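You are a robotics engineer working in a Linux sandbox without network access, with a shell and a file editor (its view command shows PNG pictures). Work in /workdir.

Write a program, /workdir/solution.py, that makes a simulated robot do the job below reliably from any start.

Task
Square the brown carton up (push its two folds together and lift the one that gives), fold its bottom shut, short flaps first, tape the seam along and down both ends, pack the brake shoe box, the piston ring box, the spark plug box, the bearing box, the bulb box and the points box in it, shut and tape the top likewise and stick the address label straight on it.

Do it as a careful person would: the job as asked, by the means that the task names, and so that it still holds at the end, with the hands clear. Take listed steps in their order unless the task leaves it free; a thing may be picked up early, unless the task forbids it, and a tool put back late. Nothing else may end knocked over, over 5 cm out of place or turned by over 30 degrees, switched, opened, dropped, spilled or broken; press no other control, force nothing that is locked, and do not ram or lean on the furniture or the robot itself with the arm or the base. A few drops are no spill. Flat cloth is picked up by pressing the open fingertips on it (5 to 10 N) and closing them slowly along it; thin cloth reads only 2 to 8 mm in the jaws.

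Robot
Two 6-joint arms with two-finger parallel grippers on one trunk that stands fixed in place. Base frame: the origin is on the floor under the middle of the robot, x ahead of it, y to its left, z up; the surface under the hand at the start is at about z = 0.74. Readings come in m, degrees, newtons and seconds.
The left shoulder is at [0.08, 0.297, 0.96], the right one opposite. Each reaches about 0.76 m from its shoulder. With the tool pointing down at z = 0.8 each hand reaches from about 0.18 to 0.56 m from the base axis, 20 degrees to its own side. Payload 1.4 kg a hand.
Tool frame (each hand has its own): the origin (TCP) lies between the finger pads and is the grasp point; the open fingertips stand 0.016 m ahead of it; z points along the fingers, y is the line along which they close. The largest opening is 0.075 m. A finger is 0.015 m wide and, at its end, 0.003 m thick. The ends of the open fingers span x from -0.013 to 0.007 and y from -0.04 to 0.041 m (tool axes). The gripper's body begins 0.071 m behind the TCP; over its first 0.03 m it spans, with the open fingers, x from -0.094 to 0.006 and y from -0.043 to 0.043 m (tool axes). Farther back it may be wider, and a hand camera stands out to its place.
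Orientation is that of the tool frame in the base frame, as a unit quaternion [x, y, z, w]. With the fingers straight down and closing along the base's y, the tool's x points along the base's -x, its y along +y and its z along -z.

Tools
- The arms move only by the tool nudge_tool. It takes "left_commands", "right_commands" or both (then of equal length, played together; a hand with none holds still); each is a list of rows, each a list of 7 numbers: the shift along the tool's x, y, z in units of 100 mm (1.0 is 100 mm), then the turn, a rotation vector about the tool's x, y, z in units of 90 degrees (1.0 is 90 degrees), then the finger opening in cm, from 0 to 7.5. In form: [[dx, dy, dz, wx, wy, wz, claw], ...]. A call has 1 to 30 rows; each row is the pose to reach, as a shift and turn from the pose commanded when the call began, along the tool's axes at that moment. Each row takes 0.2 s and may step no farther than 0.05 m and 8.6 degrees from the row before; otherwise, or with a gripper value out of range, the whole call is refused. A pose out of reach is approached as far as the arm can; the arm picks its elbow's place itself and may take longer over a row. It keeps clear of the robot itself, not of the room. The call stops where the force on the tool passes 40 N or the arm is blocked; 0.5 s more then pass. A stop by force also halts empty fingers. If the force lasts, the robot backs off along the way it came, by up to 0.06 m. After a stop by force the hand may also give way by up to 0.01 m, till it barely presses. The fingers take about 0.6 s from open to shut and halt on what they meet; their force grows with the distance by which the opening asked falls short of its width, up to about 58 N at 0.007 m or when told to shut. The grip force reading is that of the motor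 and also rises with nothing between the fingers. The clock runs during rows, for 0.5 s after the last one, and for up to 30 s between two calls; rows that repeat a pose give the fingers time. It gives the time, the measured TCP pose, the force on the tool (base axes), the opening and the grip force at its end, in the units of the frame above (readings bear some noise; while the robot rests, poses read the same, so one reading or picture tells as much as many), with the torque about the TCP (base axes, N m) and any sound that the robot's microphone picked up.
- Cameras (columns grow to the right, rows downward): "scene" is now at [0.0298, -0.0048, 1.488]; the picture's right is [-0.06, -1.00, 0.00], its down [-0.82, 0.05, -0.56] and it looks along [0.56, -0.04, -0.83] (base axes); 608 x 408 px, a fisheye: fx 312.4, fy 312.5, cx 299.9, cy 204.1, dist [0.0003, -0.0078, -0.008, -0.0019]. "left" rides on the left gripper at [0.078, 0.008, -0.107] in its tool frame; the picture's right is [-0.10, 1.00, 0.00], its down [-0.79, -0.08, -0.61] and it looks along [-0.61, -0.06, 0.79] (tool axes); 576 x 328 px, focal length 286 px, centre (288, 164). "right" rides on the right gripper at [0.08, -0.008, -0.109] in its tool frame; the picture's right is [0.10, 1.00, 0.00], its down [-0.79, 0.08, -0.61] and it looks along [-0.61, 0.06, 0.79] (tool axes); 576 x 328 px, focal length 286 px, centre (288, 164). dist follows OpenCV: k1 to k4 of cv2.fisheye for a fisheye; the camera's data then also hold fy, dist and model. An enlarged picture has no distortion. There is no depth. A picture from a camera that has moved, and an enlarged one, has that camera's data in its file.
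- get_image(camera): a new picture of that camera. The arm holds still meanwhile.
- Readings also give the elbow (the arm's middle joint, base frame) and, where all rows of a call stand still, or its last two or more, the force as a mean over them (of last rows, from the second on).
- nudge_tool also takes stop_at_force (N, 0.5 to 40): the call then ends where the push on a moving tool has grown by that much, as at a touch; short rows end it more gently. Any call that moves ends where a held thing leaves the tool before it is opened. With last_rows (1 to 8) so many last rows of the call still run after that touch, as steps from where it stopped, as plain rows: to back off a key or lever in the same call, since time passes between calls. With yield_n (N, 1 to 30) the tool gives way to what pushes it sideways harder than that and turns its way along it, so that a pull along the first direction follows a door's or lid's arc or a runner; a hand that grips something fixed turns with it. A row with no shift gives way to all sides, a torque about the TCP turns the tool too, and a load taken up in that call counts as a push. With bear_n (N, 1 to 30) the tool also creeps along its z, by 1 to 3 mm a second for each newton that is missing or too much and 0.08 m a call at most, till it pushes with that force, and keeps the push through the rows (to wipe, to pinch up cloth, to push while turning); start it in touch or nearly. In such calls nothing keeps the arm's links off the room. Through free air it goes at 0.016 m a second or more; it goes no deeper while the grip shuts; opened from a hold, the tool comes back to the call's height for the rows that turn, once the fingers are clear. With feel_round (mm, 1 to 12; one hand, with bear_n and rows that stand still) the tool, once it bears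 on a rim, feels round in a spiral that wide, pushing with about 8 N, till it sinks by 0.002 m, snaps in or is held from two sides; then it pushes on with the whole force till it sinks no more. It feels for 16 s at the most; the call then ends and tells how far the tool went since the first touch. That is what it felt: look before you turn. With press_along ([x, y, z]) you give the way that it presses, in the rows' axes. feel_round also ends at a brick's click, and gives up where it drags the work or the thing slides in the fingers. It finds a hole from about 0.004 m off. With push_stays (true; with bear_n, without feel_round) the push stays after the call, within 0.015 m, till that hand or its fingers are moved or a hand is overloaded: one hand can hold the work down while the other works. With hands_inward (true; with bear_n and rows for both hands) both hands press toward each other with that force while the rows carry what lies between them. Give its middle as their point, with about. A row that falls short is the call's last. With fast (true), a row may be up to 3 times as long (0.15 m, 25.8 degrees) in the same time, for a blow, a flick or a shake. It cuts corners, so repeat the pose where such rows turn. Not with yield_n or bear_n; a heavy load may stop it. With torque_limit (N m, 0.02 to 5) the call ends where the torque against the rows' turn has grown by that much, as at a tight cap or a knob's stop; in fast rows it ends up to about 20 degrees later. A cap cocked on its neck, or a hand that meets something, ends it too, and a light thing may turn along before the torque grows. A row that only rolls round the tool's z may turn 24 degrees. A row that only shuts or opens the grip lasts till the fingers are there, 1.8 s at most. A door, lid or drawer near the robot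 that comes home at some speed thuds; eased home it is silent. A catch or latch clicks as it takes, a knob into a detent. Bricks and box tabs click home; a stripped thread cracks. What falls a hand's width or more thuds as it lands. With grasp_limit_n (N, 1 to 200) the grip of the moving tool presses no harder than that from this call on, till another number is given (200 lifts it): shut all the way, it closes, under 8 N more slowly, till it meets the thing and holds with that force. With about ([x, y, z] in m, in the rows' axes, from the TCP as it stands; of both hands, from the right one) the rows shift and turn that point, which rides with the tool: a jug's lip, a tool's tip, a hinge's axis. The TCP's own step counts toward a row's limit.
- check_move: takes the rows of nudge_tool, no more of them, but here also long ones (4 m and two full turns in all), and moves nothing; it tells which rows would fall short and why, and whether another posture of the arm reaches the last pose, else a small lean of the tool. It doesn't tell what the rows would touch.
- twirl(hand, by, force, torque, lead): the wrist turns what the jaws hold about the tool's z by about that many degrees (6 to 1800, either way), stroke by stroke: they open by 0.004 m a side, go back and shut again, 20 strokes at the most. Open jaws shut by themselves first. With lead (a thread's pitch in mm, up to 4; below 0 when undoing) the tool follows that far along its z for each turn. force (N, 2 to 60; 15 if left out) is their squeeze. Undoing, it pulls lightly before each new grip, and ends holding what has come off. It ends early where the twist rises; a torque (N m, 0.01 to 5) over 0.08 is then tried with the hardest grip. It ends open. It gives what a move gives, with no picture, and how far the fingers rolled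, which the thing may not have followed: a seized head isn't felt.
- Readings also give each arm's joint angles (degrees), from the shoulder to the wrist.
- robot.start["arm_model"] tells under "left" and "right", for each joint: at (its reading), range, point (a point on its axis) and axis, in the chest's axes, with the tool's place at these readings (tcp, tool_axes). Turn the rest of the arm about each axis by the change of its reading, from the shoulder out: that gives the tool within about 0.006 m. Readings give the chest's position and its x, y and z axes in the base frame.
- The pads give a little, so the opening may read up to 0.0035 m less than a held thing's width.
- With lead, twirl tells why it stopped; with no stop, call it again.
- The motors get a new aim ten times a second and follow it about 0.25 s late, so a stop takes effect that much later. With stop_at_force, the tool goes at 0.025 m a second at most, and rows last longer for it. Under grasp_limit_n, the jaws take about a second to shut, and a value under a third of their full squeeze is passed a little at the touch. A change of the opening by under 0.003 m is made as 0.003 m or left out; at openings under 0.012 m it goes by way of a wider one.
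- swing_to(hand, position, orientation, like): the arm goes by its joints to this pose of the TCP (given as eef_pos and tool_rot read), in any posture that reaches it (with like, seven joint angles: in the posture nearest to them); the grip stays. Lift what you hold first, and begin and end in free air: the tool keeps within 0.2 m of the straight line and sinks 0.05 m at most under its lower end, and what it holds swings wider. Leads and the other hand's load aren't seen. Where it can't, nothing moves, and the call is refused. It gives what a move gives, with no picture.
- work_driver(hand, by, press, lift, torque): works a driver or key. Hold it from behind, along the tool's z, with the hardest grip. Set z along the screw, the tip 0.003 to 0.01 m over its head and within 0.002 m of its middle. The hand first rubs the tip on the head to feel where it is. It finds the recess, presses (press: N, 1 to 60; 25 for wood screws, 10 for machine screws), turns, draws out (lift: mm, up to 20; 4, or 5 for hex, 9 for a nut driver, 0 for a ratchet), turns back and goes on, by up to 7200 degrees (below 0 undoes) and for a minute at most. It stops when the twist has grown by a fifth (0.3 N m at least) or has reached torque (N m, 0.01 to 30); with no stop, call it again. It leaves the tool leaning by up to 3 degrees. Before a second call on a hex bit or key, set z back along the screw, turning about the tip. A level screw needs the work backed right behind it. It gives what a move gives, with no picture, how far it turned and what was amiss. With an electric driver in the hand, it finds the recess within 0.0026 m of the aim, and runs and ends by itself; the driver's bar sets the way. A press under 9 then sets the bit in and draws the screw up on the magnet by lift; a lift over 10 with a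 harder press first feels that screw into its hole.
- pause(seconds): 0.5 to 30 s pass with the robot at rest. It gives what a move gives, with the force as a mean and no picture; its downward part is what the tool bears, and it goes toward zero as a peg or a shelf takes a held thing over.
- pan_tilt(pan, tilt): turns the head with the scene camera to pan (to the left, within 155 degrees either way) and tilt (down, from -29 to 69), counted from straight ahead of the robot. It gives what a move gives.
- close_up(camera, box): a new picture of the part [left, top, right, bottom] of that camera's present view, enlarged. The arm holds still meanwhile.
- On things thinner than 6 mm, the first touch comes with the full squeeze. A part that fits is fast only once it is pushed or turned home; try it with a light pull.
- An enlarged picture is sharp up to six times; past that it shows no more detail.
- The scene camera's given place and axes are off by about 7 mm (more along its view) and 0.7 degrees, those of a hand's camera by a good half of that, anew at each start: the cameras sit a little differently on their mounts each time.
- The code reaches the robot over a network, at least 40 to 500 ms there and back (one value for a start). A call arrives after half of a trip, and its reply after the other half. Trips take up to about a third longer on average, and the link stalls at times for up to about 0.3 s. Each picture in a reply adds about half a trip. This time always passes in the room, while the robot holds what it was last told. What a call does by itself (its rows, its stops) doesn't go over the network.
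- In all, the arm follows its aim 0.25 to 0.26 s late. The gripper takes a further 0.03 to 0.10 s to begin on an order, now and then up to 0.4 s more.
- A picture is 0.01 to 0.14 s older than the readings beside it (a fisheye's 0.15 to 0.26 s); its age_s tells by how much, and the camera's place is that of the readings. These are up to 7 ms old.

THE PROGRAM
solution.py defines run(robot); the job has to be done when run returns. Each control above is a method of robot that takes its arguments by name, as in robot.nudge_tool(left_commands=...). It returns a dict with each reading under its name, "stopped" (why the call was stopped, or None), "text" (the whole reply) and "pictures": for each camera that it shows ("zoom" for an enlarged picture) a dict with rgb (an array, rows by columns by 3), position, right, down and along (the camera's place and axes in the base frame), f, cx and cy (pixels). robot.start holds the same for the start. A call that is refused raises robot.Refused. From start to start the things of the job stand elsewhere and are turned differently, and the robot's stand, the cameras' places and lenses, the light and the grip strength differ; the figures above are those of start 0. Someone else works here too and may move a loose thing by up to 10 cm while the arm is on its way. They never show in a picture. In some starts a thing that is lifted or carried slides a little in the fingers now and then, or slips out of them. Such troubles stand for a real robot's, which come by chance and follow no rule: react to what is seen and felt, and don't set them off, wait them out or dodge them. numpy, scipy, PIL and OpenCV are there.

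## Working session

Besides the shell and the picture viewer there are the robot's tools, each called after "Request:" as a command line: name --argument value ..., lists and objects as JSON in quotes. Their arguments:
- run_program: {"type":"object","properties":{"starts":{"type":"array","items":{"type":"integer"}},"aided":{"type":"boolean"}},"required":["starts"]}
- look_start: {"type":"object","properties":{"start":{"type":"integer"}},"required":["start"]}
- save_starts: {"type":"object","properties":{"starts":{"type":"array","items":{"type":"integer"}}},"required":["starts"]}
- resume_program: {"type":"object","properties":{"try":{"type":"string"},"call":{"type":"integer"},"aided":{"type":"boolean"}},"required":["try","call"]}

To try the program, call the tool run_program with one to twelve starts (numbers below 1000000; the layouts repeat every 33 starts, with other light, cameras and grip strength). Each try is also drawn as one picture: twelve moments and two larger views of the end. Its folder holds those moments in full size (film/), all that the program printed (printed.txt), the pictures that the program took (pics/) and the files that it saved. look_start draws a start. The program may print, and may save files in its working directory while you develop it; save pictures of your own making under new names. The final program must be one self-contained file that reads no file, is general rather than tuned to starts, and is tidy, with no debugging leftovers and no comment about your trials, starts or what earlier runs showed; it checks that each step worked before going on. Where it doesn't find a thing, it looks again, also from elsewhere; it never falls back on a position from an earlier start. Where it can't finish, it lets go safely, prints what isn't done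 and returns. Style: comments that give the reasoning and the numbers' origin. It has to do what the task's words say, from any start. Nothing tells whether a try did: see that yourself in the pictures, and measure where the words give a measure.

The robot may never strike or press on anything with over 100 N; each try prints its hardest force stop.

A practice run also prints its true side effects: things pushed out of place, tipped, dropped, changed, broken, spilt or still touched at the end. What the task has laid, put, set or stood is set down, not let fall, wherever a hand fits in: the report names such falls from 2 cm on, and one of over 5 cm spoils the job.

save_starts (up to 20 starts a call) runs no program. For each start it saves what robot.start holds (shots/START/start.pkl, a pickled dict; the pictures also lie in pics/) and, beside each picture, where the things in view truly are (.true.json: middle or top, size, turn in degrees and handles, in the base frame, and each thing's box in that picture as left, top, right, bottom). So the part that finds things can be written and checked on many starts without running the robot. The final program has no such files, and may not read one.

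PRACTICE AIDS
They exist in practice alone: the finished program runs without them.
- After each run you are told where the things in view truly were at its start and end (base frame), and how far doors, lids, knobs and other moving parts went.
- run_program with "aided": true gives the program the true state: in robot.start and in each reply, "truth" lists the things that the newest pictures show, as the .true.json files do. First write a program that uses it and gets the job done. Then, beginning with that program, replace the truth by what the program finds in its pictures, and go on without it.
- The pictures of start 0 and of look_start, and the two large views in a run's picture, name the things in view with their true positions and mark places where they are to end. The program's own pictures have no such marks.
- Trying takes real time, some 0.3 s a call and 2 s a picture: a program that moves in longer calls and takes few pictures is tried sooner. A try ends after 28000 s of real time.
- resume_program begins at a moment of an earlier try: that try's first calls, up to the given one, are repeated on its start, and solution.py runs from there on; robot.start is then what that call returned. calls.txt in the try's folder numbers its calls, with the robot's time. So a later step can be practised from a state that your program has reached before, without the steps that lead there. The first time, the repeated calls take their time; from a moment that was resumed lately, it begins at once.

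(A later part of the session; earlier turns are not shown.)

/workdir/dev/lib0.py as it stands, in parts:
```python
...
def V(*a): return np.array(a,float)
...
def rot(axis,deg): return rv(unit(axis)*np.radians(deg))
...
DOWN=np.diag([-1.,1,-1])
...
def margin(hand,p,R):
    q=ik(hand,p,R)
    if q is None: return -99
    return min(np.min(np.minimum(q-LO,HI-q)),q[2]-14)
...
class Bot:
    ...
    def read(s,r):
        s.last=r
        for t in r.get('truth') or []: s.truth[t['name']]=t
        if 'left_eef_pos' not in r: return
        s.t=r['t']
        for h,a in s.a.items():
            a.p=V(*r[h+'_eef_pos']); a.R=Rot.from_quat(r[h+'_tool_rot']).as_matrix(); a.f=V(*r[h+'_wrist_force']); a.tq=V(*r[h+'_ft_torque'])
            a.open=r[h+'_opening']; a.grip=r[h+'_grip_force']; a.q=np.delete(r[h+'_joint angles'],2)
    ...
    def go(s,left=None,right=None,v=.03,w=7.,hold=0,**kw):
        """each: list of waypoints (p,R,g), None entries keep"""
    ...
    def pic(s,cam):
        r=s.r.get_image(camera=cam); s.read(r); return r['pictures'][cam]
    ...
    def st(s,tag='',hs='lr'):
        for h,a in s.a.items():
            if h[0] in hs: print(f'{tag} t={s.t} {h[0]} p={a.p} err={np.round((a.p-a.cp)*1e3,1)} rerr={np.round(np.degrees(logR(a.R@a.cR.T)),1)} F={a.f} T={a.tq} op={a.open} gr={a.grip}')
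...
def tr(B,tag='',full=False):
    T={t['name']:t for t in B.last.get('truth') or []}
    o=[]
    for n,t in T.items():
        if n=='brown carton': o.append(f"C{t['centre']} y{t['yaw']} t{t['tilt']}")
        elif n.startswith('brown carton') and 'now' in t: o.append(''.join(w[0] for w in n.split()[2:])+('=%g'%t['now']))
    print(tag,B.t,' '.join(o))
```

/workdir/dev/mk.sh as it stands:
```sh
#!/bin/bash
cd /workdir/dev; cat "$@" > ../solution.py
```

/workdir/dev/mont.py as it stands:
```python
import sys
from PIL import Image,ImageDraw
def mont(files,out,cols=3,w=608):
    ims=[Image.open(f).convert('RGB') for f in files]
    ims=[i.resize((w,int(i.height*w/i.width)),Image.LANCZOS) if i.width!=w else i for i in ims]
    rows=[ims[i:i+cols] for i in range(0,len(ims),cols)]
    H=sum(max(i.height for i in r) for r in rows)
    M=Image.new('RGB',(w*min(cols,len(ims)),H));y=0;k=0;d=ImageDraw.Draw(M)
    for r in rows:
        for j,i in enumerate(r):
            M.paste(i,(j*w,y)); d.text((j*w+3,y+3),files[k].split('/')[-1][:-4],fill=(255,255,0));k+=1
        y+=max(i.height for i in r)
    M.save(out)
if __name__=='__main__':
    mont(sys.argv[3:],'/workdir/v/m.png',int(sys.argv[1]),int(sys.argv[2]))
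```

```bash
cd /workdir; head -9 runs/010_start6/printed.txt; cat runs/010_start6/calls.txt | tr '\n' ';'; P=runs/010_start6/pics; python3 dev/mont.py 3 608 $(ls $P/*_scene.png | tail -4 | head -3)
```

```text
 t=4.3 l p=[0.4316 0.0434 0.7679] err=[ 3.6 -1.6 15.9] rerr=[-0.8 -0.7  0. ] F=[-1.5  1.1  5.6] T=[-0.03  0.01 -0.01] op=0.0 gr=45.8
 t=4.3 r p=[ 0.4326 -0.1841  0.7671] err=[ 4.6  0.9 15.1] rerr=[-0.1 -0.7 -0.2] F=[-1.  -0.5  9. ] T=[ 0.   -0.08 -0.01] op=0.0 gr=45.8
 t=6.0 l p=[0.4147 0.053  0.7667] err=[ 26.7 -12.   14.7] rerr=[-3.6 -5.3  0.6] F=[ 4.4 -2.   5.2] T=[ 0.01 -0.02 -0.01] op=0.0 gr=46.1
 t=6.0 r p=[ 0.4183 -0.1718  0.7679] err=[30.3 -6.8 15.9] rerr=[-0.9 -6.  -0.1] F=[ 4.8 -2.6  6.9] T=[-0.01  0.03  0.07] op=0.0 gr=46.1
drag 6.0 C[0.415, 0.013, 0.742] y-89.0 t0 lw=2 bw=178 ltf=0 lbf=0 btf=0 ftf=0 bbf=0
 7.1 C[0.413, 0.014, 0.742] y-89.0 t0 lw=2 bw=178 lbf=0 bbf=0 fbf=0 ltf=0 btf=0
 t=9.8 l p=[0.413  0.1462 0.7558] err=[ 2.3 -1.3  6.8] rerr=[ 0.4 -0.5  0.2] F=[-0.8  0.4  4.2] T=[ 0.1  -0.01  0.05] op=0.0 gr=45.2
 t=9.8 r p=[ 0.4223 -0.264   0.7618] err=[ 4.4  1.1 12.3] rerr=[ 0.2 -0.7 -0.4] F=[-0.7  0.6  4.5] T=[-0.08 -0.13 -0.04] op=0.0 gr=46.0
 t=11.3 l p=[0.4109 0.1358 0.7561] err=[-0.   4.3  4.1] rerr=[ 0.7 -0.1  0.2] F=[-3.3  0.9  2.2] T=[ 0.07  0.   -0.01] op=0.0 gr=45.2
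1 2.4 s nudge_tool;2 4.3 s nudge_tool;3 6.0 s nudge_tool;4 7.1 s nudge_tool;5 9.8 s nudge_tool;6 11.3 s nudge_tool;7 11.5 s get_image;8 12.7 s nudge_tool;9 13.5 s nudge_tool;10 14.6 s nudge_tool;11 15.9 s nudge_tool;12 16.1 s get_image;13 17.5 s nudge_tool;14 19.3 s nudge_tool;15 21.0 s nudge_tool;16 21.2 s get_image;17 23.0 s nudge_tool;18 24.7 s nudge_tool;19 24.9 s get_image;20 26.4 s nudge_tool;21 27.9 s nudge_tool;22 30.2 s nudge_tool;23 30.4 s get_image;
```

View /workdir/v/m.png

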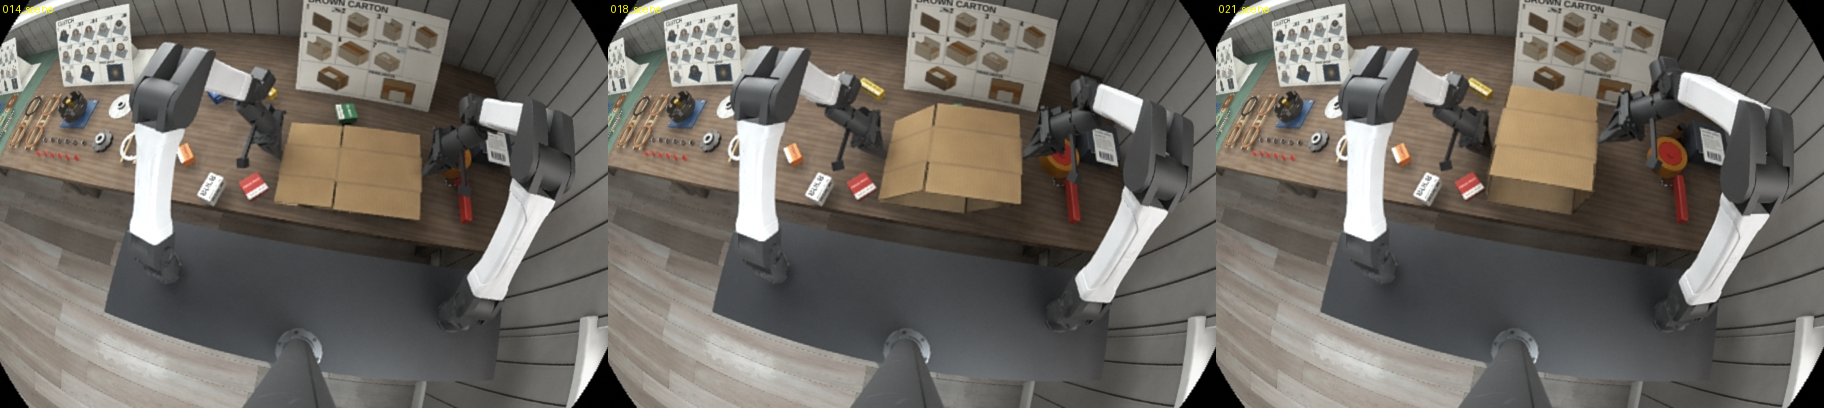

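```bash
cd /workdir/dev; cat >> lib0.py <<'E'
def tip(p,R): return p-R[:,2]*.016
def cf(B):
    T=B.truth['brown carton']; c=V(*T['centre']); R0=rot(Z,T['yaw']+90); c[2]=.74
    return c,R0,R0[:,0],R0[:,1]
def cs(a): return np.cos(np.radians(a)),np.sin(np.radians(a))
E
cat > e4.py <<'E'
def run(robot):
    B=Bot(robot); c,R0,ax,ay=cf(B); tr(B)
    h=c-ay*.11+Z*.002
    def at(a,r): return h+r*(-ay*cs(a)[0]+Z*cs(a)[1])
    RR=B.Rt.cR
    RL=R0@rot(X,-58)@DOWN
    B.go(left=(tip(c+ay*.112+Z*.004,RL),RL),v=.008); tr(B); B.st('','l')
    for a in (100,110,118):
        B.go(right=(tip(at(a,.135),RR),RR),v=.008); tr(B,a); B.st('','r')
    for amax in (125,140,155,168):
        RR=R0@rot(X,25)@DOWN
        B.go(right=(tip(at(amax-3,.125),RR),RR),left=(tip(c+ay*.26+Z*.09,RL),RL) if amax>125 else (B.L.cp,),v=.008); tr(B,amax);B.st('','r')
        B.go(right=(tip(at(amax+3,.125),RR),RR),v=.008); tr(B,amax)
        B.go(right=[(tip(at(a,.135),RR),RR) for a in np.linspace(amax,45,8)],v=.01); tr(B,'back')
        B.read(robot.pause(seconds=3)); tr(B,'3s')
        B.go(left=(tip(c+ay*.112+Z*.004,RL),RL),v=.02)
        B.go(right=[(tip(at(a,.135),RR),RR) for a in np.linspace(45,118,8)],v=.01); tr(B,'118')
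    B.pic('scene')
E
./mk.sh lib0.py e4.py
```

```text
(no output)
```

Request:
resume_program --try "010_start6" --call 19 --aided true

```text
start 6: the program ran to its end; ended at 123 s after 30 calls; force stops 0; side effects: pk carton right is still touched; pk carton left is still touched; pk carton left top is still touched; picture: runs/011_start6/film.png
truly, at the start (base frame, m): brown carton middle [0.428, 0.005, 0.742], turned -90.0 degrees; brake shoe box middle [0.633, 0.356, 0.758], turned 139.0 degrees; brown carton inside top [0.383, 0.005, 0.818], turned -90.0 degrees; piston ring box middle [0.319, 0.185, 0.749], turned -45.0 degrees; spark plug box middle [0.647, 0.238, 0.753], turned -120.0 degrees; bearing box middle [0.596, -0.023, 0.751], turned -162.0 degrees; bulb box middle [0.289, 0.289, 0.759], turned -14.0 degrees; points box middle [0.382, 0.402, 0.752], turned -140.0 degrees; address label middle [0.543, -0.475, 0.815], turned -90.0 degrees; brown carton back bottom flap middle [0.339, -0.145, 0.751], turned to 0.0 degrees (shut 90.0, open 0.0); brown carton front bottom flap middle [0.339, 0.005, 0.742], turned to 0.0 degrees (shut 90.0, open 0.0); brown carton left bottom flap middle [0.343, 0.04, 0.748], turned to 0.0 degrees (shut 90.0, open 0.0); brown carton left wall middle [0.428, 0.04, 0.748], turned to 2.0 degrees (shut 90.0, open 0.0); brown carton back wall middle [0.428, -0.145, 0.751], turned to 178.0 degrees (shut 90.0, open 0.0); brown carton left top flap middle [0.513, 0.04, 0.748], turned to 0.0 degrees (shut 90.0, open 0.0); brown carton front top flap middle [0.517, 0.005, 0.742], turned to 0.0 degrees (shut 90.0, open 0.0)
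truly, at the end (base frame, m): brown carton middle [0.43, 0.022, 0.743], turned -91.0 degrees; brake shoe box middle [0.633, 0.356, 0.758], turned 139.0 degrees; brown carton inside top [0.386, 0.022, 0.82], turned -91.0 degrees; piston ring box middle [0.331, 0.253, 0.749], turned -61.0 degrees; spark plug box middle [0.647, 0.238, 0.753], turned -120.0 degrees; bulb box middle [0.287, 0.3, 0.759], turned -2.0 degrees; points box middle [0.382, 0.402, 0.752], turned -140.0 degrees; brown carton left wall middle [0.432, 0.174, 0.808], turned to 122.7 degrees (shut 90.0, open 0.0); brown carton right wall middle [0.43, -0.049, 0.808], turned to 122.7 degrees (shut 90.0, open 0.0); brown carton right bottom flap middle [0.345, -0.048, 0.809], turned to -0.0 degrees (shut 90.0, open 0.0); brown carton left bottom flap middle [0.348, 0.174, 0.809], turned to 1.3 degrees (shut 90.0, open 0.0); brown carton left top flap middle [0.517, 0.173, 0.808], turned to 1.1 degrees (shut 90.0, open 0.0); brown carton right top flap middle [0.515, -0.05, 0.808], turned to -0.0 degrees (shut 90.0, open 0.0); brown carton back wall middle [0.432, 0.103, 0.873], turned to 57.3 degrees (shut 90.0, open 0.0); brown carton back bottom flap middle [0.343, 0.104, 0.874], turned to -0.1 degrees (shut 90.0, open 0.0); brown carton front bottom flap middle [0.341, 0.023, 0.744], turned to 0.6 degrees (shut 90.0, open 0.0)
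truly, parts that move: brown carton back bottom flap turns from 90 (shut) to 0 (open) degrees: 0 at the start, -0.1 to 0 on the way, -0.1 at the end; brown carton front bottom flap turns from 90 (shut) to 0 (open) degrees: 0 at the start, 0 to 0.7 on the way, 0.6 at the end; brown carton left bottom flap turns from 90 (shut) to 0 (open) degrees: 0 at the start, 0 to 1.7 on the way, 1.3 at the end; brown carton left wall turns from 90 (shut) to 0 (open) degrees: 2 at the start, 2 to 135 on the way, 122.7 at the end; brown carton back wall turns from 90 (shut) to 0 (open) degrees: 178 at the start, 45 to 178 on the way, 57.3 at the end; brown carton left top flap turns from 90 (shut) to 0 (open) degrees: 0 at the start, 0 to 3.2 on the way, 1.1 at the end; brown carton front top flap turns from 90 (shut) to 0 (open) degrees: 0 at the start, 0 to 0.5 on the way, 0.5 at the end; brown carton back top flap turns from 90 (shut) to 0 (open) degrees: 0 at the start, -0.6 to 0 on the way, -0.6 at the end
=[-4.9 10.1  9.7] rerr=[ 3.  -0.2  1.5] F=[-2.7 -1.6  4.3] T=[0.04 0.05 0.05] op=0.0 gr=45.6
125 32.0 C[0.414, 0.014, 0.745] y-91.0 t1 lw=132 lbf=0.6 ltf=3.1 bw=48 rbf=-0 bbf=0 btf=-0.3
 t=32.0 r p=[ 0.416  -0.0103  0.8709] err=[-1.  13.2  8.4] rerr=[ 3.2 -0.9  1. ] F=[-5.1 -1.6  2.1] T=[ 0.11 -0.02  0.06] op=0.0 gr=45.9
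125 33.1 C[0.413, 0.009, 0.745] y-92.0 t2 lw=135 lbf=0.6 ltf=3.2 bw=45 rbf=-0 bbf=0 btf=-0.6
back 38.4 C[0.413, 0.009, 0.742] y-92.0 t0 lw=81.2 lbf=0.6 ltf=1.1 rbf=-0 fbf=0.5 ftf=0 bw=98.8
3s 42.1 C[0.413, 0.009, 0.742] y-92.0 t0 lw=81.2 lbf=0.6 ltf=1.1 rbf=-0 fbf=0.5 ftf=0 bw=98.8
118 48.1 C[0.413, 0.022, 0.743] y-91.0 t0 lw=123.5 rbf=-0 lbf=0.6 ltf=1.1 bw=56.5 fbf=0.7 ftf=0
140 53.1 C[0.414, 0.034, 0.742] y-90.0 t0 lw=135 rbf=-0 ltf=1.2 lbf=1.3 bw=45 fbf=0.7 ftf=0.5
 t=53.1 r p=[0.4131 0.001  0.8463] err=[-3.9 -0.7  4.5] rerr=[0.1 0.1 0.7] F=[-1.2 -2.9  4.7] T=[-0.05  0.04  0.03] op=0.0 gr=45.6
140 54.3 C[0.416, 0.046, 0.742] y-89.0 t0 lw=135 rbf=-0 ltf=1.2 lbf=1.4 bw=45 fbf=0.7 ftf=0.5
back 61.0 C[0.415, 0.049, 0.742] y-89.0 t0 lw=89.8 rbf=-0 ltf=1.2 lbf=1.4 bw=90.2 bbf=-0.1
3s 64.7 C[0.415, 0.049, 0.742] y-89.0 t0 lw=89.8 rbf=-0 ltf=1.2 lbf=1.4 bw=90.2 bbf=-0.1
118 72.3 C[0.414, 0.022, 0.743] y-92.0 t1 lw=123.9 ltf=1.2 rbf=-0 lbf=1.4 bw=56.1 ftf=0.5 btf=-0.6
155 77.4 C[0.421, 0.062, 0.742] y-90.0 t0 lw=135 rbf=-0 lbf=1.7 ltf=1.3 bw=45 fbf=0.7 ftf=0.5
 t=77.4 r p=[0.4196 0.0292 0.8451] err=[ 2.6  8.6 29.9] rerr=[ 3.6 -0.9  0.3] F=[-4.2 -5.3 10.3] T=[ 0.08 -0.01  0.06] op=0.0 gr=45.6
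155 78.5 C[0.423, 0.07, 0.742] y-89.0 t0 lw=135 rbf=-0 lbf=1.7 ltf=1.3 bw=45 fbf=0.7 ftf=0.5
back 85.2 C[0.422, 0.078, 0.742] y-89.0 t0 lw=92.2 lbf=1.3 ltf=1.3 rbf=-0 bw=87.8 bbf=-0.1
3s 88.9 C[0.422, 0.078, 0.742] y-89.0 t0 lw=92.2 lbf=1.3 ltf=1.3 rbf=-0 bw=87.8 bbf=-0.1
118 96.6 C[0.421, 0.017, 0.742] y-92.0 t0 lw=124 rbf=-0 lbf=1.3 ltf=1.6 bw=56 bbf=-0.1 fbf=0.7
168 101.7 C[0.436, 0.085, 0.742] y-89.0 t0 lw=135 lbf=1.3 rbf=-0 bw=45 ltf=1.1 bbf=-0.1 fbf=0.6
 t=101.7 r p=[0.4265 0.0496 0.8415] err=[ 9.5 18.6 52.6] rerr=[ 7.2 -1.5  0.3] F=[-3.9 -7.1 15. ] T=[ 0.08 -0.01  0.01] op=0.0 gr=45.9
168 102.8 C[0.436, 0.089, 0.742] y-89.0 t0 lw=135 lbf=1.6 rbf=-0 bw=45 ltf=1.1 bbf=-0.1 fbf=0.6
back 111.6 C[0.434, 0.091, 0.742] y-90.0 t0 lw=92.6 lbf=1.3 ltf=1 rbf=-0 bw=87.4 bbf=-0.1
3s 115.3 C[0.434, 0.091, 0.742] y-90.0 t0 lw=92.6 lbf=1.3 ltf=1 rbf=-0 bw=87.4 bbf=-0.1
118 123.0 C[0.43, 0.022, 0.743] y-91.0 t1 lw=122.7 rbf=-0 lbf=1.3 ltf=1.1 bw=57.3 bbf=-0.1 fbf=0.6
```

```bash
cd /workdir/dev; grep -n "" ../runs/011_start6/calls.txt | sed -n 20,40p | tr '\n' ';'; python3 - <<'E'
exec(open('lib0.py').read())
print()
# pinch of the short flaps, turning about y
for cx in (.33,.38,.43,.48,.53):
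  for cy in (-.1,0,.05):
    o=[]
    for beta in (60,70,80,90):
        m=99
        for t in np.linspace(0,90,10):
            Rc=rot(Y,t); C=V(cx,cy,.817+.075*np.sin(np.radians(min(t*1.5,90))))
            if t==90: C[2]=.867
            for h,s in (('left',1),('right',-1)):
                p=C+Rc@V(-.105,s*.11,.02); R=Rc@rot(Y,-beta)@DOWN
                m=min(m,margin(h,p,R))
        o.append(int(m))
    # squeeze on the walls
    o2=[]
    for beta in (45,60,75):
      for cone in (40,55):
        m=99
        for t in np.linspace(0,90,10):
            Rc=rot(Y,t); C=V(cx,cy,.817+.075*np.sin(np.radians(min(t*1.5,90))))
            for h,s in (('left',1),('right',-1)):
                R=Rc@rot(Y,-beta)@rot(X,-s*(90-cone))@DOWN@rot(Z,s*0); p=C+Rc@V(0,s*.112,0)-R[:,2]*.016
                m=min(m,margin(h,p,R))
        o2.append(int(m))
    print(cx,cy,o,o2)
E
```

```text
20:20 26.2 s nudge_tool;21:21 28.1 s nudge_tool;22:22 29.4 s nudge_tool;23:23 30.7 s nudge_tool;24:24 32.0 s nudge_tool;25:25 33.1 s nudge_tool;26:26 38.4 s nudge_tool;27:27 42.1 s pause;28:28 43.0 s nudge_tool;29:29 48.1 s nudge_tool;30:30 53.1 s nudge_tool;31:31 54.3 s nudge_tool;32:32 61.0 s nudge_tool;33:33 64.7 s pause;34:34 67.2 s nudge_tool;35:35 72.3 s nudge_tool;36:36 77.4 s nudge_tool;37:37 78.5 s nudge_tool;38:38 85.2 s nudge_tool;39:39 88.9 s pause;40:40 91.5 s nudge_tool;
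0.33 -0.1 [-99, -99, -18, -61] [-7, -10, 4, 0, -18, -44]
0.33 0 [-28, -14, -2, -61] [5, -3, 5, 2, -33, -36]
0.33 0.05 [-99, -22, -7, -61] [-1, -6, 4, -1, -31, -47]
0.38 -0.1 [-99, -99, -99, -99] [-18, -23, -3, -5, -7, -17]
0.38 0 [-99, -99, -14, -44] [-5, -17, 12, 3, -14, -17]
0.38 0.05 [-99, -99, -99, -67] [-12, -20, 3, 0, -12, -20]
0.43 -0.1 [-99, -99, -99, -99] [-99, -99, -16, -99, 2, -2]
0.43 0 [-99, -99, -99, -99] [-28, -99, 0, -15, -1, -4]
0.43 0.05 [-99, -99, -99, -99] [-99, -99, -8, -99, -1, -5]
0.48 -0.1 [-99, -99, -99, -99] [-99, -99, -99, -99, -14, -99]
0.48 0 [-99, -99, -99, -99] [-99, -99, -99, -99, 6, -99]
0.48 0.05 [-99, -99, -99, -99] [-99, -99, -99, -99, -2, -99]
0.53 -0.1 [-99, -99, -99, -99] [-99, -99, -99, -99, -99, -99]
0.53 0 [-99, -99, -99, -99] [-99, -99, -99, -99, -99, -99]
0.53 0.05 [-99, -99, -99, -99] [-99, -99, -99, -99, -99, -99]
```

```bash
cd /workdir/dev; python3 - <<'E'
exec(open('lib0.py').read())
def rng(h,s,p,g):
    ok=[b for b in range(-60,121,5) if margin(h,tip(p,rot(Y,-b)@rot(X,-s*g)@DOWN),rot(Y,-b)@rot(X,-s*g)@DOWN)>3]
    return (min(ok),max(ok)) if ok else None
for g in (45,60):
  for cx,cy in ((.3,-.15),(.3,0),(.38,-.1),(.38,0),(.38,.08),(.46,-.08),(.46,0),(.46,.08),(.5,.08)):
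    print(g,cx,cy,[[rng(h,s,V(cx,cy+s*.11,z),g) for h,s in (('left',1),('right',-1))] for z in (.817,.92)])
E
```

```text
45 0.3 -0.15 [[(-60, 65), (-40, 70)], [(-60, 85), (-20, 80)]]
45 0.3 0 [[(-55, 45), (-55, 45)], [(-45, 65), (-45, 65)]]
45 0.38 -0.1 [[(-45, 65), (-30, 70)], [(-40, 85), (-15, 85)]]
45 0.38 0 [[(-40, 65), (-40, 65)], [(-30, 85), (-30, 85)]]
45 0.38 0.08 [[(-35, 65), (-45, 65)], [(-20, 85), (-35, 85)]]
45 0.46 -0.08 [[(-25, 75), (-20, 75)], [(-15, 90), (-5, 85)]]
45 0.46 0 [[(-25, 75), (-25, 75)], [(-15, 85), (-15, 85)]]
45 0.46 0.08 [[(-20, 75), (-25, 75)], [(-5, 85), (-15, 90)]]
45 0.5 0.08 [[(-10, 80), (-15, 80)], [(0, 90), (-5, 95)]]
60 0.3 -0.15 [[(-60, 55), (-40, 70)], [(-60, 85), (-10, 70)]]
60 0.3 0 [[(-60, 55), (-60, 55)], [(-55, 65), (-55, 65)]]
60 0.38 -0.1 [[(-60, 65), (-30, 75)], [(-60, 85), (-15, 85)]]
60 0.38 0 [[(-50, 65), (-50, 65)], [(-35, 85), (-35, 85)]]
60 0.38 0.08 [[(-35, 75), (-60, 65)], [(-20, 85), (-55, 85)]]
60 0.46 -0.08 [[(-40, 75), (-15, 80)], [(-35, 90), (-5, 90)]]
60 0.46 0 [[(-30, 75), (-30, 75)], [(-20, 90), (-20, 90)]]
60 0.46 0.08 [[(-15, 80), (-40, 75)], [(-5, 90), (-35, 90)]]
60 0.5 0.08 [[(-10, 85), (-25, 80)], [(0, 90), (-20, 95)]]
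```

```bash
cd /workdir/dev; cat > e5.py <<'E'
def squeeze_pose(s,b,ro,g=45): return rot(Y,-b)@rot(X,-s*g)@DOWN@rot(Z,s*ro)
def run(robot):
    B=Bot(robot); c,R0,ax,ay=cf(B); tr(B)
    H=(('left',1),('right',-1)); ro=RO
    P0=c+Z*.077-ax*.03
    def both(P,b,w): return {h:(tip(P+ay*s*w,R0@squeeze_pose(s,b,ro)),R0@squeeze_pose(s,b,ro),0) for h,s in H}
    B.go(left=(B.L.cp+ay*.02+Z*.03,),right=(B.Rt.cp+Z*.02,))
    B.go(**both(P0+Z*.02,65,.15)); B.go(**both(P0,65,.13)); B.st()
    B.go(**both(P0,65,.095),v=.01); B.st(); tr(B)
    B.pic('scene')
    for t in (10,30,50,70,80):
        P=P0+ax*(-.02*t/90)+Z*(.112*np.sin(np.radians(min(90,t*1.5))))
        B.go(**both(P,65-t,.095),v=.015,w=5); B.st(t); print(B.truth['brown carton']['centre'],B.truth['brown carton']['tilt'],B.truth['brown carton']['foot_top_z']); tr(B)
    B.pic('scene')
    P[2]=.895
    B.go(**both(P,-15,.095),v=.005,w=5); B.st(t); tr(B)
    B.go(**both(P,-15,.14),v=.01); tr(B)
    B.pic('scene'); print(B.last['truth'])
RO=-40
E
python3 - <<'E'
exec(open('lib0.py').read());exec(open('e5.py').read())
for ro in (-60,-40,0,40,60):
  for b,z in ((65,.817),(-15,.93)):
    R=squeeze_pose(1,b,ro); p=tip(V(.385,.16,z),R); R2=squeeze_pose(-1,b,ro)
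    print(ro,b,int(margin('left',p,R)),int(margin('right',tip(V(.385,-.06,z),R2),R2)),p+R@V(.088,0,-.122))
E
```

```text
-60 65 8 1 [0.2291 0.2037 0.8411]
-60 -15 15 31 [0.3817 0.2037 1.0877]
-40 65 11 5 [0.2318 0.2176 0.814 ]
-40 -15 14 29 [0.3555 0.2176 1.0803]
0 65 11 8 [0.2594 0.2576 0.7785]
0 -15 12 26 [0.3253 0.2576 1.047 ]
40 65 3 5 [0.3043 0.2976 0.7802]
40 -15 11 25 [0.3348 0.2976 1.0031]
60 65 -3 1 [0.3268 0.3115 0.7956]
60 -15 11 26 [0.3538 0.3115 0.9836]
```

```bash
cd /workdir/dev; ./mk.sh lib0.py e5.py
```

```text
(no output)
```

Request:
resume_program --try "011_start6" --call 33 --aided true

```text
start 6: the program ran to its end; ended at 82 s after 14 calls; force stops 0; side effects: none; picture: runs/012_start6/film.png
truly, at the start (base frame, m): brown carton middle [0.428, 0.005, 0.742], turned -90.0 degrees; brake shoe box middle [0.633, 0.356, 0.758], turned 139.0 degrees; brown carton inside top [0.383, 0.005, 0.818], turned -90.0 degrees; piston ring box middle [0.319, 0.185, 0.749], turned -45.0 degrees; spark plug box middle [0.647, 0.238, 0.753], turned -120.0 degrees; bearing box middle [0.596, -0.023, 0.751], turned -162.0 degrees; bulb box middle [0.289, 0.289, 0.759], turned -14.0 degrees; points box middle [0.382, 0.402, 0.752], turned -140.0 degrees; address label middle [0.543, -0.475, 0.815], turned -90.0 degrees; brown carton back bottom flap middle [0.339, -0.145, 0.751], turned to 0.0 degrees (shut 90.0, open 0.0); brown carton front bottom flap middle [0.339, 0.005, 0.742], turned to 0.0 degrees (shut 90.0, open 0.0); brown carton left bottom flap middle [0.343, 0.04, 0.748], turned to 0.0 degrees (shut 90.0, open 0.0); brown carton left wall middle [0.428, 0.04, 0.748], turned to 2.0 degrees (shut 90.0, open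 0.0); brown carton back wall middle [0.428, -0.145, 0.751], turned to 178.0 degrees (shut 90.0, open 0.0); brown carton left top flap middle [0.513, 0.04, 0.748], turned to 0.0 degrees (shut 90.0, open 0.0); brown carton front top flap middle [0.517, 0.005, 0.742], turned to 0.0 degrees (shut 90.0, open 0.0)
truly, at the end (base frame, m): brown carton middle [0.368, 0.07, 0.742], turned -82.0 degrees; brake shoe box middle [0.633, 0.356, 0.758], turned 139.0 degrees; piston ring box middle [0.317, 0.218, 0.749], turned -51.0 degrees; spark plug box middle [0.647, 0.238, 0.753], turned -120.0 degrees; bearing box middle [0.596, -0.023, 0.751], turned -162.0 degrees; bulb box middle [0.289, 0.289, 0.759], turned -14.0 degrees; points box middle [0.382, 0.402, 0.752], turned -140.0 degrees; address label middle [0.543, -0.475, 0.815], turned -90.0 degrees; brown carton left wall middle [0.354, 0.171, 0.818], turned to 82.2 degrees (shut 90.0, open 0.0); brown carton right wall middle [0.386, -0.05, 0.818], turned to 82.2 degrees (shut 90.0, open 0.0); brown carton left top flap middle [0.438, 0.182, 0.818], turned to 1.2 degrees (shut 90.0, open 0.0); brown carton right bottom flap middle [0.302, -0.062, 0.818], turned to -0.0 degrees (shut 90.0, open 0.0); brown carton left bottom flap middle [0.27, 0.158, 0.818], turned to 1.3 degrees (shut 90.0, open 0.0); brown carton right top flap middle [0.47, -0.038, 0.818], turned to 0.0 degrees (shut 90.0, open 0.0); brown carton back wall middle [0.371, 0.05, 0.894], turned to 97.8 degrees (shut 90.0, open 0.0); brown carton back bottom flap middle [0.283, 0.038, 0.894], turned to -0.0 degrees (shut 90.0, open 0.0)
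truly, parts that move: brown carton back bottom flap turns from 90 (shut) to 0 (open) degrees: 0 at the start, -0.1 to 0 on the way, -0 at the end; brown carton front bottom flap turns from 90 (shut) to 0 (open) degrees: 0 at the start, 0 to 0.7 on the way, 0.7 at the end; brown carton left bottom flap turns from 90 (shut) to 0 (open) degrees: 0 at the start, 0 to 1.4 on the way, 1.3 at the end; brown carton left wall turns from 90 (shut) to 0 (open) degrees: 2 at the start, 2 to 135 on the way, 82.2 at the end; brown carton back wall turns from 90 (shut) to 0 (open) degrees: 178 at the start, 45 to 178 on the way, 97.8 at the end; brown carton left top flap turns from 90 (shut) to 0 (open) degrees: 0 at the start, 0 to 3.2 on the way, 1.2 at the end; brown carton front top flap turns from 90 (shut) to 0 (open) degrees: 0 at the start, 0 to 0 on the way, 0 at the end; brown carton right wall turns from 90 (shut) to 0 (open) degrees: 83 at the start, 80.4 to 135 on the way, 82.2 at the end
': 'spark plug box', 'centre': [0.647, 0.238, 0.753], 'size': [0.09, 0.026, 0.026], 'yaw': -120.0, 'tilt': 0, 'foot_top_z': [0.74, 0.766]}, {'name': 'bulb box', 'centre': [0.289, 0.289, 0.759], 'size': [0.07, 0.04, 0.038], 'yaw': -14.0, 'tilt': 0, 'foot_top_z': [0.74, 0.778]}, {'name': 'points box', 'centre': [0.382, 0.402, 0.752], 'size': [0.055, 0.038, 0.024], 'yaw': -140.0, 'tilt': 0, 'foot_top_z': [0.74, 0.764]}, {'name': 'address label', 'centre': [0.543, -0.475, 0.815], 'size': [0.076, 0.114, 0.0], 'yaw': -90.0, 'tilt': 0, 'foot_top_z': [0.814, 0.816]}, {'name': 'brown carton left wall', 'centre': [0.354, 0.171, 0.818], 'moves': 'turns', 'axis': [-0.99, -0.14, 0.0], 'pivot': [0.356, 0.159, 0.892], 'now': 82.2, 'shut_open': [90.0, 0.0]}, {'name': 'brown carton right wall', 'centre':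 [0.386, -0.05, 0.818], 'moves': 'turns', 'axis': [-0.99, -0.14, 0.0], 'pivot': [0.384, -0.039, 0.743], 'now': 82.2, 'shut_open': [90.0, 0.0]}, {'name': 'brown carton left top flap', 'centre': [0.438, 0.182, 0.818], 'handles': [[0.468, 0.186, 0.818]], 'moves': 'turns', 'axis': [-0.02, 0.13, -0.99], 'pivot': [0.4, 0.178, 0.818], 'now': 1.2, 'shut_open': [90.0, 0.0]}, {'name': 'brown carton right bottom flap', 'centre': [0.302, -0.062, 0.818], 'handles': [[0.272, -0.063, 0.794]], 'moves': 'turns', 'axis': [-0.02, 0.13, -0.99], 'pivot': [0.34, -0.057, 0.818], 'now': -0.0, 'shut_open': [90.0, 0.0]}, {'name': 'brown carton left bottom flap', 'centre': [0.27, 0.158, 0.818], 'handles': [[0.241, 0.15, 0.842]], 'moves': 'turns', 'axis': [0.02, -0.13, 0.99], 'pivot': [0.308, 0.164, 0.818], 'now': 1.3, 'shut_open': [90.0, 0.0]}, {'name': 'brown carton right top flap', 'centre': [0.47, -0.038, 0.818], 'handles': [[0.499, -0.034, 0.818]], 'moves': 'turns', 'axis': [0.02, -0.13, 0.99], 'pivot': [0.432, -0.044, 0.818], 'now': 0.0, 'shut_open': [90.0, 0.0]}, {'name': 'brown carton back wall', 'centre': [0.371, 0.05, 0.894], 'moves': 'turns', 'axis': [-0.99, -0.14, 0.0], 'pivot': [0.387, -0.058, 0.892], 'now': 97.8, 'shut_open': [90.0, 0.0]}, {'name': 'brown carton back bottom flap', 'centre': [0.283, 0.038, 0.894], 'handles': [[0.259, -0.002, 0.894]], 'moves': 'turns', 'axis': [0.14, -0.99, 0.0], 'pivot': [0.321, 0.043, 0.894], 'now': -0.0, 'shut_open': [90.0, 0.0]}, {'name': 'brown carton back top flap', 'centre': [0.459, 0.063, 0.894], 'handles': [[0.489, 0.067, 0.895]], 'moves': 'turns', 'axis': [-0.14, 0.99, 0.0], 'pivot': [0.421, 0.058, 0.894], 'now': -0.5, 'shut_open': [90.0, 0.0]}]
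```

```bash
cd /workdir; cut -c1-170 runs/012_start6/printed.txt | head -32; P=runs/012_start6/pics; python3 dev/mont.py 3 608 $(ls $P/*_scene.png | tail -3)
```

```text
 64.7 C[0.415, 0.049, 0.742] y-89.0 t0 rw=89.8 lw=89.8 rbf=-0 rtf=-0 ltf=1.2 lbf=1.4 bw=90.2 bbf=-0.1 btf=-0.6
 t=69.0 l p=[0.3714 0.1945 0.822 ] err=[-0.9  4.9  0.2] rerr=[-0.  -0.1 -0.2] F=[1.1 2.2 2.5] T=[ 0.    0.05 -0.05] op=0.0 gr=45.7
 t=69.0 r p=[ 0.3723 -0.0948  0.8176] err=[-4.9 -1.8 -4.2] rerr=[0.4 1.1 0.5] F=[-0.6  0.   3.7] T=[-0.08  0.1   0.04] op=0.0 gr=45.7
 t=70.5 l p=[0.3873 0.1761 0.8209] err=[14.4 21.5 -0.9] rerr=[ 2.1 -2.   5.1] F=[1.4 7.9 2.8] T=[ 0.01  0.04 -0.04] op=0.0 gr=45.7
 t=70.5 r p=[ 0.3833 -0.0744  0.8157] err=[  6.7 -16.4  -6.1] rerr=[-0.8  0.1 -4. ] F=[-1.5 -9.1  2.7] T=[ 0.02 -0.07  0.07] op=0.0 gr=45.4
 70.5 C[0.43, 0.051, 0.742] y-91.0 t0 rbf=-0 lbf=1.4 lw=89.9 rw=89.9 ltf=1.2 rtf=-0 bbf=-0.1 bw=90.1 fbf=0.7 btf=-0.6
10 t=72.1 l p=[0.3772 0.176  0.8377] err=[  5.5  21.4 -14.8] rerr=[3.2 0.5 4.5] F=[-0.2  3.8 -3.8] T=[ 0.08 -0.07  0.09] op=0.0 gr=45.8
10 t=72.1 r p=[ 0.3774 -0.075   0.8311] err=[  2.  -17.  -21.4] rerr=[-2.8  1.5 -4. ] F=[-1.3 -4.2 -3.7] T=[-0.03 -0.11 -0.04] op=0.0 gr=45.7
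[0.414, 0.052, 0.753] 5 [0.746, 0.76]
 72.1 C[0.414, 0.052, 0.753] y-89.0 t5 rbf=-0 lw=89.9 lbf=1.4 rw=89.9 ltf=1.2 rtf=-0 bbf=-0.1 bw=90.1 fbf=0.7 btf=-0.6
30 t=73.6 l p=[0.3737 0.1756 0.8855] err=[  3.7  21.1 -20. ] rerr=[4.4 0.7 3.2] F=[ 0.9  3.7 -3.1] T=[ 0.15 -0.09  0.07] op=0.0 gr=45.6
30 t=73.6 r p=[ 0.3728 -0.0756  0.8836] err=[ -0.9 -17.5 -21.9] rerr=[-3.9  1.4 -2.9] F=[-0.3 -4.  -2.4] T=[-0.11 -0.13 -0.01] op=0.0 gr=45.3
[0.379, 0.051, 0.794] 24 [0.771, 0.817]
 73.6 C[0.379, 0.051, 0.794] y-90.0 t24 rbf=-0 lw=89.9 lbf=1.4 rw=89.9 ltf=1.2 rtf=-0 bbf=-0.1 bw=90.1 fbf=0.7 btf=-0.6
50 t=75.1 l p=[0.3725 0.1753 0.9209] err=[  3.4  20.8 -15.2] rerr=[ 5.4 -0.9  1.8] F=[-3.1  5.5 -1.8] T=[ 0.13 -0.09  0.  ] op=0.0 gr=45.7
50 t=75.1 r p=[ 0.3721 -0.076   0.9186] err=[ -0.7 -17.9 -17.5] rerr=[-4.2  0.2 -2.2] F=[-3.  -5.5 -0.8] T=[-0.11 -0.12 -0.01] op=0.0 gr=46.0
[0.347, 0.051, 0.832] 45 [0.793, 0.871]
 75.1 C[0.347, 0.051, 0.832] y-90.0 t45 rbf=-0 lw=89.9 lbf=1.4 rw=89.9 ltf=1.2 rtf=-0 bbf=-0.1 bw=90.1 fbf=0.7 btf=-0.6
70 t=76.6 l p=[0.3658 0.1758 0.9245] err=[ -2.8  21.3 -15.8] rerr=[ 5.8 -0.6 -0.1] F=[-5.1  4.6 -1.4] T=[ 0.13 -0.03 -0.03] op=0.0 gr=45.5
70 t=76.6 r p=[ 0.3708 -0.0755  0.9252] err=[ -1.5 -17.4 -15.1] rerr=[-4.3 -0.1 -1.1] F=[-4.5 -6.   0.1] T=[-0.15 -0.09 -0.02] op=0.0 gr=45.4
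[0.333, 0.051, 0.839] 50 [0.798, 0.88]
 76.6 C[0.333, 0.051, 0.839] y-88.0 t50 rbf=-0 lw=89.9 lbf=1.4 rw=89.9 ltf=1.2 rtf=-0 bw=90.1 bbf=-0.1 fbf=0.7 btf=-0.6
80 t=77.7 l p=[0.3642 0.1764 0.9242] err=[ -4.1  21.9 -15.7] rerr=[ 5.6 -0.5 -1.3] F=[-4.8  5.5 -1. ] T=[ 0.14 -0.02  0.  ] op=0.0 gr=45.9
80 t=77.7 r p=[ 0.3699 -0.0749  0.926 ] err=[ -2.1 -16.8 -13.9] rerr=[-4.4  0.1 -0.4] F=[-1.9 -6.2 -0.4] T=[-0.11 -0.06  0.03] op=0.0 gr=45.1
[0.33, 0.051, 0.839] 50 [0.798, 0.881]
 77.7 C[0.33, 0.051, 0.839] y-88.0 t50 lw=89.8 rbf=-0 rw=89.8 lbf=1.4 ltf=1.2 rtf=-0 bw=90.2 bbf=-0.1 fbf=0.7 btf=-0.6
80 t=80.0 l p=[0.3665 0.1746 0.8967] err=[-1.8 20.1 -9.2] rerr=[ 4.7 -0.7 -1. ] F=[-0.5  5.5  0.4] T=[ 0.06  0.08 -0.04] op=0.0 gr=46.0
80 t=80.0 r p=[ 0.3719 -0.0762  0.8959] err=[ -0.1 -18.1 -10. ] rerr=[-3.7  0.6 -0.6] F=[ 0.4 -6.3  2.4] T=[-0.06  0.14  0.01] op=0.0 gr=46.0
 80.0 C[0.355, 0.059, 0.811] y-89.0 t33 rw=80.4 lw=80.4 lbf=1.4 rbf=-0 rtf=0 ltf=1.2 bw=99.6
 81.8 C[0.368, 0.07, 0.742] y-82.0 t0 lw=82.2 rw=82.2 ltf=1.2 rbf=-0 lbf=1.3 rtf=0 bw=97.8 bbf=-0
[{'name': 'brown carton', 'centre': [0.368, 0.07, 0.742], 'size': [0.22, 0.101, 0.004], 'yaw': -82.0, 'tilt': 0, 'foot_top_z': [0.74, 0.743]}, {'name': 'brake shoe box', 
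```

View /workdir/v/m.png

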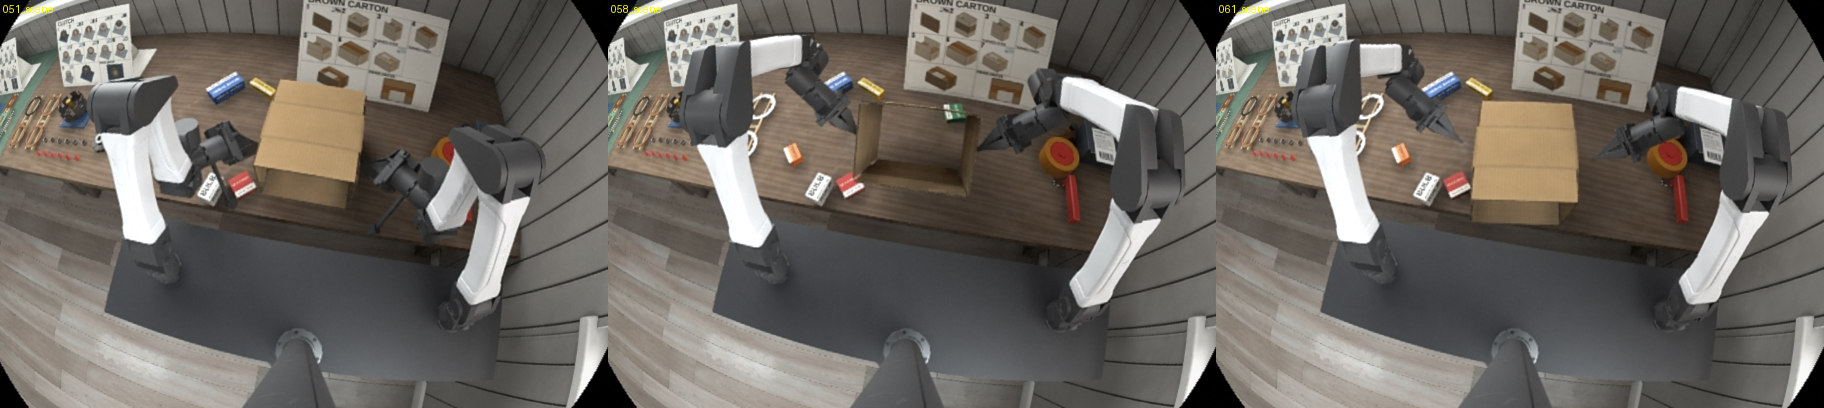

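```bash
cd /workdir/dev; cat > e5.py <<'E'
def squeeze_pose(s,b,ro,g=45): return rot(Y,-b)@rot(X,-s*g)@DOWN@rot(Z,s*ro)
def run(robot):
    B=Bot(robot); c,R0,ax,ay=cf(B); tr(B)
    H=(('left',1),('right',-1)); ro=-40
    P0=c+Z*.077-ax*.025
    def both(P,b,w): return {h:(tip(P+ay*s*w,R0@squeeze_pose(s,b,ro)),R0@squeeze_pose(s,b,ro),0) for h,s in H}
    B.go(left=(B.L.cp+ay*.02+Z*.03,),right=(B.Rt.cp+Z*.02,))
    B.go(**both(P0+Z*.02,65,.15)); B.go(**both(P0,65,.13))
    B.go(**both(P0,65,.098),v=.01)
    for t in (10,30,50,70,85):
        P=P0+ax*(.0*t/90)+Z*(.135*np.sin(np.radians(min(90,t*1.8))))
        B.go(**both(P,65-t,.098)|{},v=.015,w=5); tr(B,t)
    B.st()
    P[2]=.885
    B.go(**both(P,-15,.098),v=.005,w=5); B.st(t); tr(B)
    B.go(**both(P,-15,.14),v=.01); tr(B)
    B.pic('scene'); tr(B)
    for t in B.last['truth']:
        if 'carton' in t['name']: print(t['name'][13:],t.get('centre'),t.get('pivot'),t.get('axis'))
E
./mk.sh lib0.py e5.py
```

```text
(no output)
```

Request:
resume_program --try "011_start6" --call 33 --aided true

```text
start 6: the program ran to its end; ended at 84 s after 12 calls; force stops 0; side effects: none; picture: runs/013_start6/film.png
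truly, at the start (base frame, m): brown carton middle [0.428, 0.005, 0.742], turned -90.0 degrees; brake shoe box middle [0.633, 0.356, 0.758], turned 139.0 degrees; brown carton inside top [0.383, 0.005, 0.818], turned -90.0 degrees; piston ring box middle [0.319, 0.185, 0.749], turned -45.0 degrees; spark plug box middle [0.647, 0.238, 0.753], turned -120.0 degrees; bearing box middle [0.596, -0.023, 0.751], turned -162.0 degrees; bulb box middle [0.289, 0.289, 0.759], turned -14.0 degrees; points box middle [0.382, 0.402, 0.752], turned -140.0 degrees; address label middle [0.543, -0.475, 0.815], turned -90.0 degrees; brown carton back bottom flap middle [0.339, -0.145, 0.751], turned to 0.0 degrees (shut 90.0, open 0.0); brown carton front bottom flap middle [0.339, 0.005, 0.742], turned to 0.0 degrees (shut 90.0, open 0.0); brown carton left bottom flap middle [0.343, 0.04, 0.748], turned to 0.0 degrees (shut 90.0, open 0.0); brown carton left wall middle [0.428, 0.04, 0.748], turned to 2.0 degrees (shut 90.0, open 0.0); brown carton back wall middle [0.428, -0.145, 0.751], turned to 178.0 degrees (shut 90.0, open 0.0); brown carton left top flap middle [0.513, 0.04, 0.748], turned to 0.0 degrees (shut 90.0, open 0.0); brown carton front top flap middle [0.517, 0.005, 0.742], turned to 0.0 degrees (shut 90.0, open 0.0)
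truly, at the end (base frame, m): brown carton middle [0.311, 0.05, 0.866], turned -90.0 degrees; brake shoe box middle [0.633, 0.356, 0.758], turned 139.0 degrees; brown carton inside top [0.387, 0.051, 0.911], turned -90.0 degrees; piston ring box middle [0.318, 0.215, 0.749], turned -48.0 degrees; spark plug box middle [0.647, 0.238, 0.753], turned -120.0 degrees; bearing box middle [0.596, -0.023, 0.751], turned -162.0 degrees; bulb box middle [0.289, 0.289, 0.759], turned -14.0 degrees; points box middle [0.382, 0.402, 0.752], turned -140.0 degrees; address label middle [0.543, -0.475, 0.815], turned -90.0 degrees; brown carton left wall middle [0.387, 0.162, 0.866], turned to 89.8 degrees (shut 90.0, open 0.0); brown carton right wall middle [0.388, -0.061, 0.866], turned to 89.8 degrees (shut 90.0, open 0.0); brown carton right bottom flap middle [0.388, -0.061, 0.951], turned to -0.0 degrees (shut 90.0, open 0.0); brown carton left bottom flap middle [0.387, 0.161, 0.951], turned to 1.4 degrees (shut 90.0, open 0.0); brown carton left top flap middle [0.387, 0.161, 0.782], turned to 1.2 degrees (shut 90.0, open 0.0); brown carton right top flap middle [0.388, -0.061, 0.782], turned to -0.0 degrees (shut 90.0, open 0.0); brown carton back wall middle [0.464, 0.051, 0.866], turned to 90.2 degrees (shut 90.0, open 0.0)
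truly, parts that move: brown carton back bottom flap turns from 90 (shut) to 0 (open) degrees: 0 at the start, -0.1 to 0 on the way, -0.1 at the end; brown carton front bottom flap turns from 90 (shut) to 0 (open) degrees: 0 at the start, 0 to 0 on the way, 0 at the end; brown carton left bottom flap turns from 90 (shut) to 0 (open) degrees: 0 at the start, 0 to 1.4 on the way, 1.4 at the end; brown carton left wall turns from 90 (shut) to 0 (open) degrees: 2 at the start, 2 to 90.1 on the way, 89.8 at the end; brown carton back wall turns from 90 (shut) to 0 (open) degrees: 178 at the start, 90 to 178 on the way, 90.2 at the end; brown carton left top flap turns from 90 (shut) to 0 (open) degrees: 0 at the start, 0 to 1.2 on the way, 1.2 at the end; brown carton front top flap turns from 90 (shut) to 0 (open) degrees: 0 at the start, 0 to 0 on the way, 0 at the end; brown carton right wall turns from 90 (shut) to 0 (open) degrees: 89.8 at the start, 89.8 to 90.1 on the way, 89.8 at the end
 64.7 C[0.415, 0.049, 0.742] y-89.0 t0 rw=89.8 lw=89.8 rbf=-0 rtf=-0 ltf=1.2 lbf=1.4 bw=90.2
10 72.0 C[0.406, 0.052, 0.765] y-89.0 t10 lw=90 rbf=-0 rw=90 lbf=1.4 ltf=1.2 rtf=-0 bw=90 bbf=-0.1
30 73.7 C[0.355, 0.051, 0.834] y-89.0 t46 lw=90 rbf=-0 rw=90 lbf=1.4 ltf=1.2 rtf=-0 bw=90
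50 75.2 C[0.319, 0.052, 0.892] y-90.0 t78 rbf=-0 lw=90 lbf=1.4 rw=90 ltf=1.2 rtf=-0 bbf=-0.1
70 76.7 C[0.31, 0.051, 0.904] y-90.0 t88 rbf=-0 lw=90 lbf=1.4 rw=90 ltf=1.2 rtf=-0 bbf=-0.1
85 78.0 C[0.306, 0.051, 0.914] y-90.0 t96 rbf=-0 lw=90 lbf=1.4 rw=90 ltf=1.2 rtf=-0 bbf=-0.1
 t=78.0 l p=[0.3889 0.1758 0.9509] err=[ -3.1  17.9 -11.7] rerr=[ 4.  -0.8 -1.1] F=[-3.1  5.5 -0.6] T=[ 0.08 -0.06 -0.05] op=0.0 gr=45.8
 t=78.0 r p=[ 0.3927 -0.0757  0.9497] err=[ -3.1 -15.  -12.9] rerr=[-3.9  0.2  0.2] F=[-6.3 -4.6 -1. ] T=[-0.13 -0.05  0.02] op=0.0 gr=45.9
85 t=81.5 l p=[0.3899 0.1765 0.8906] err=[-1.1 18.6 -5.3] rerr=[ 3.3 -0.6 -0.4] F=[0.6 4.7 2.1] T=[0.16 0.05 0.01] op=0.0 gr=45.9
85 t=81.5 r p=[ 0.3961 -0.0753  0.8906] err=[  1.3 -14.6  -5.3] rerr=[-2.4 -0.  -0.4] F=[ 2.4 -5.4  1.6] T=[-0.12  0.01  0.03] op=0.0 gr=45.6
 81.5 C[0.311, 0.051, 0.866] y-90.0 t90 lw=89.8 rw=89.8 rbf=-0 lbf=1.4 ltf=1.2 rtf=-0 bw=90.2
 83.2 C[0.311, 0.05, 0.866] y-90.0 t90 lw=89.8 rw=89.8 rbf=-0 lbf=1.4 ltf=1.2 rtf=-0 bw=90.2
 83.2 C[0.311, 0.05, 0.866] y-90.0 t90 lw=89.8 rw=89.8 rbf=-0 lbf=1.4 ltf=1.2 rtf=-0 bw=90.2
 [0.311, 0.05, 0.866] None None
inside None None None
left wall [0.387, 0.162, 0.866] [0.462, 0.161, 0.866] [0.0, 0.0, 1.0]
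right wall [0.388, -0.061, 0.866] [0.313, -0.06, 0.866] [0.0, 0.0, 1.0]
right bottom flap [0.388, -0.061, 0.951] [0.388, -0.061, 0.913] [-1.0, 0.0, 0.0]
left bottom flap [0.387, 0.161, 0.951] [0.387, 0.162, 0.913] [1.0, 0.0, 0.0]
left top flap [0.387, 0.161, 0.782] [0.387, 0.162, 0.82] [-1.0, 0.0, 0.0]
right top flap [0.388, -0.061, 0.782] [0.388, -0.061, 0.82] [1.0, 0.0, 0.0]
back wall [0.464, 0.051, 0.866] [0.463, -0.059, 0.866] [0.0, 0.0, 1.0]
```

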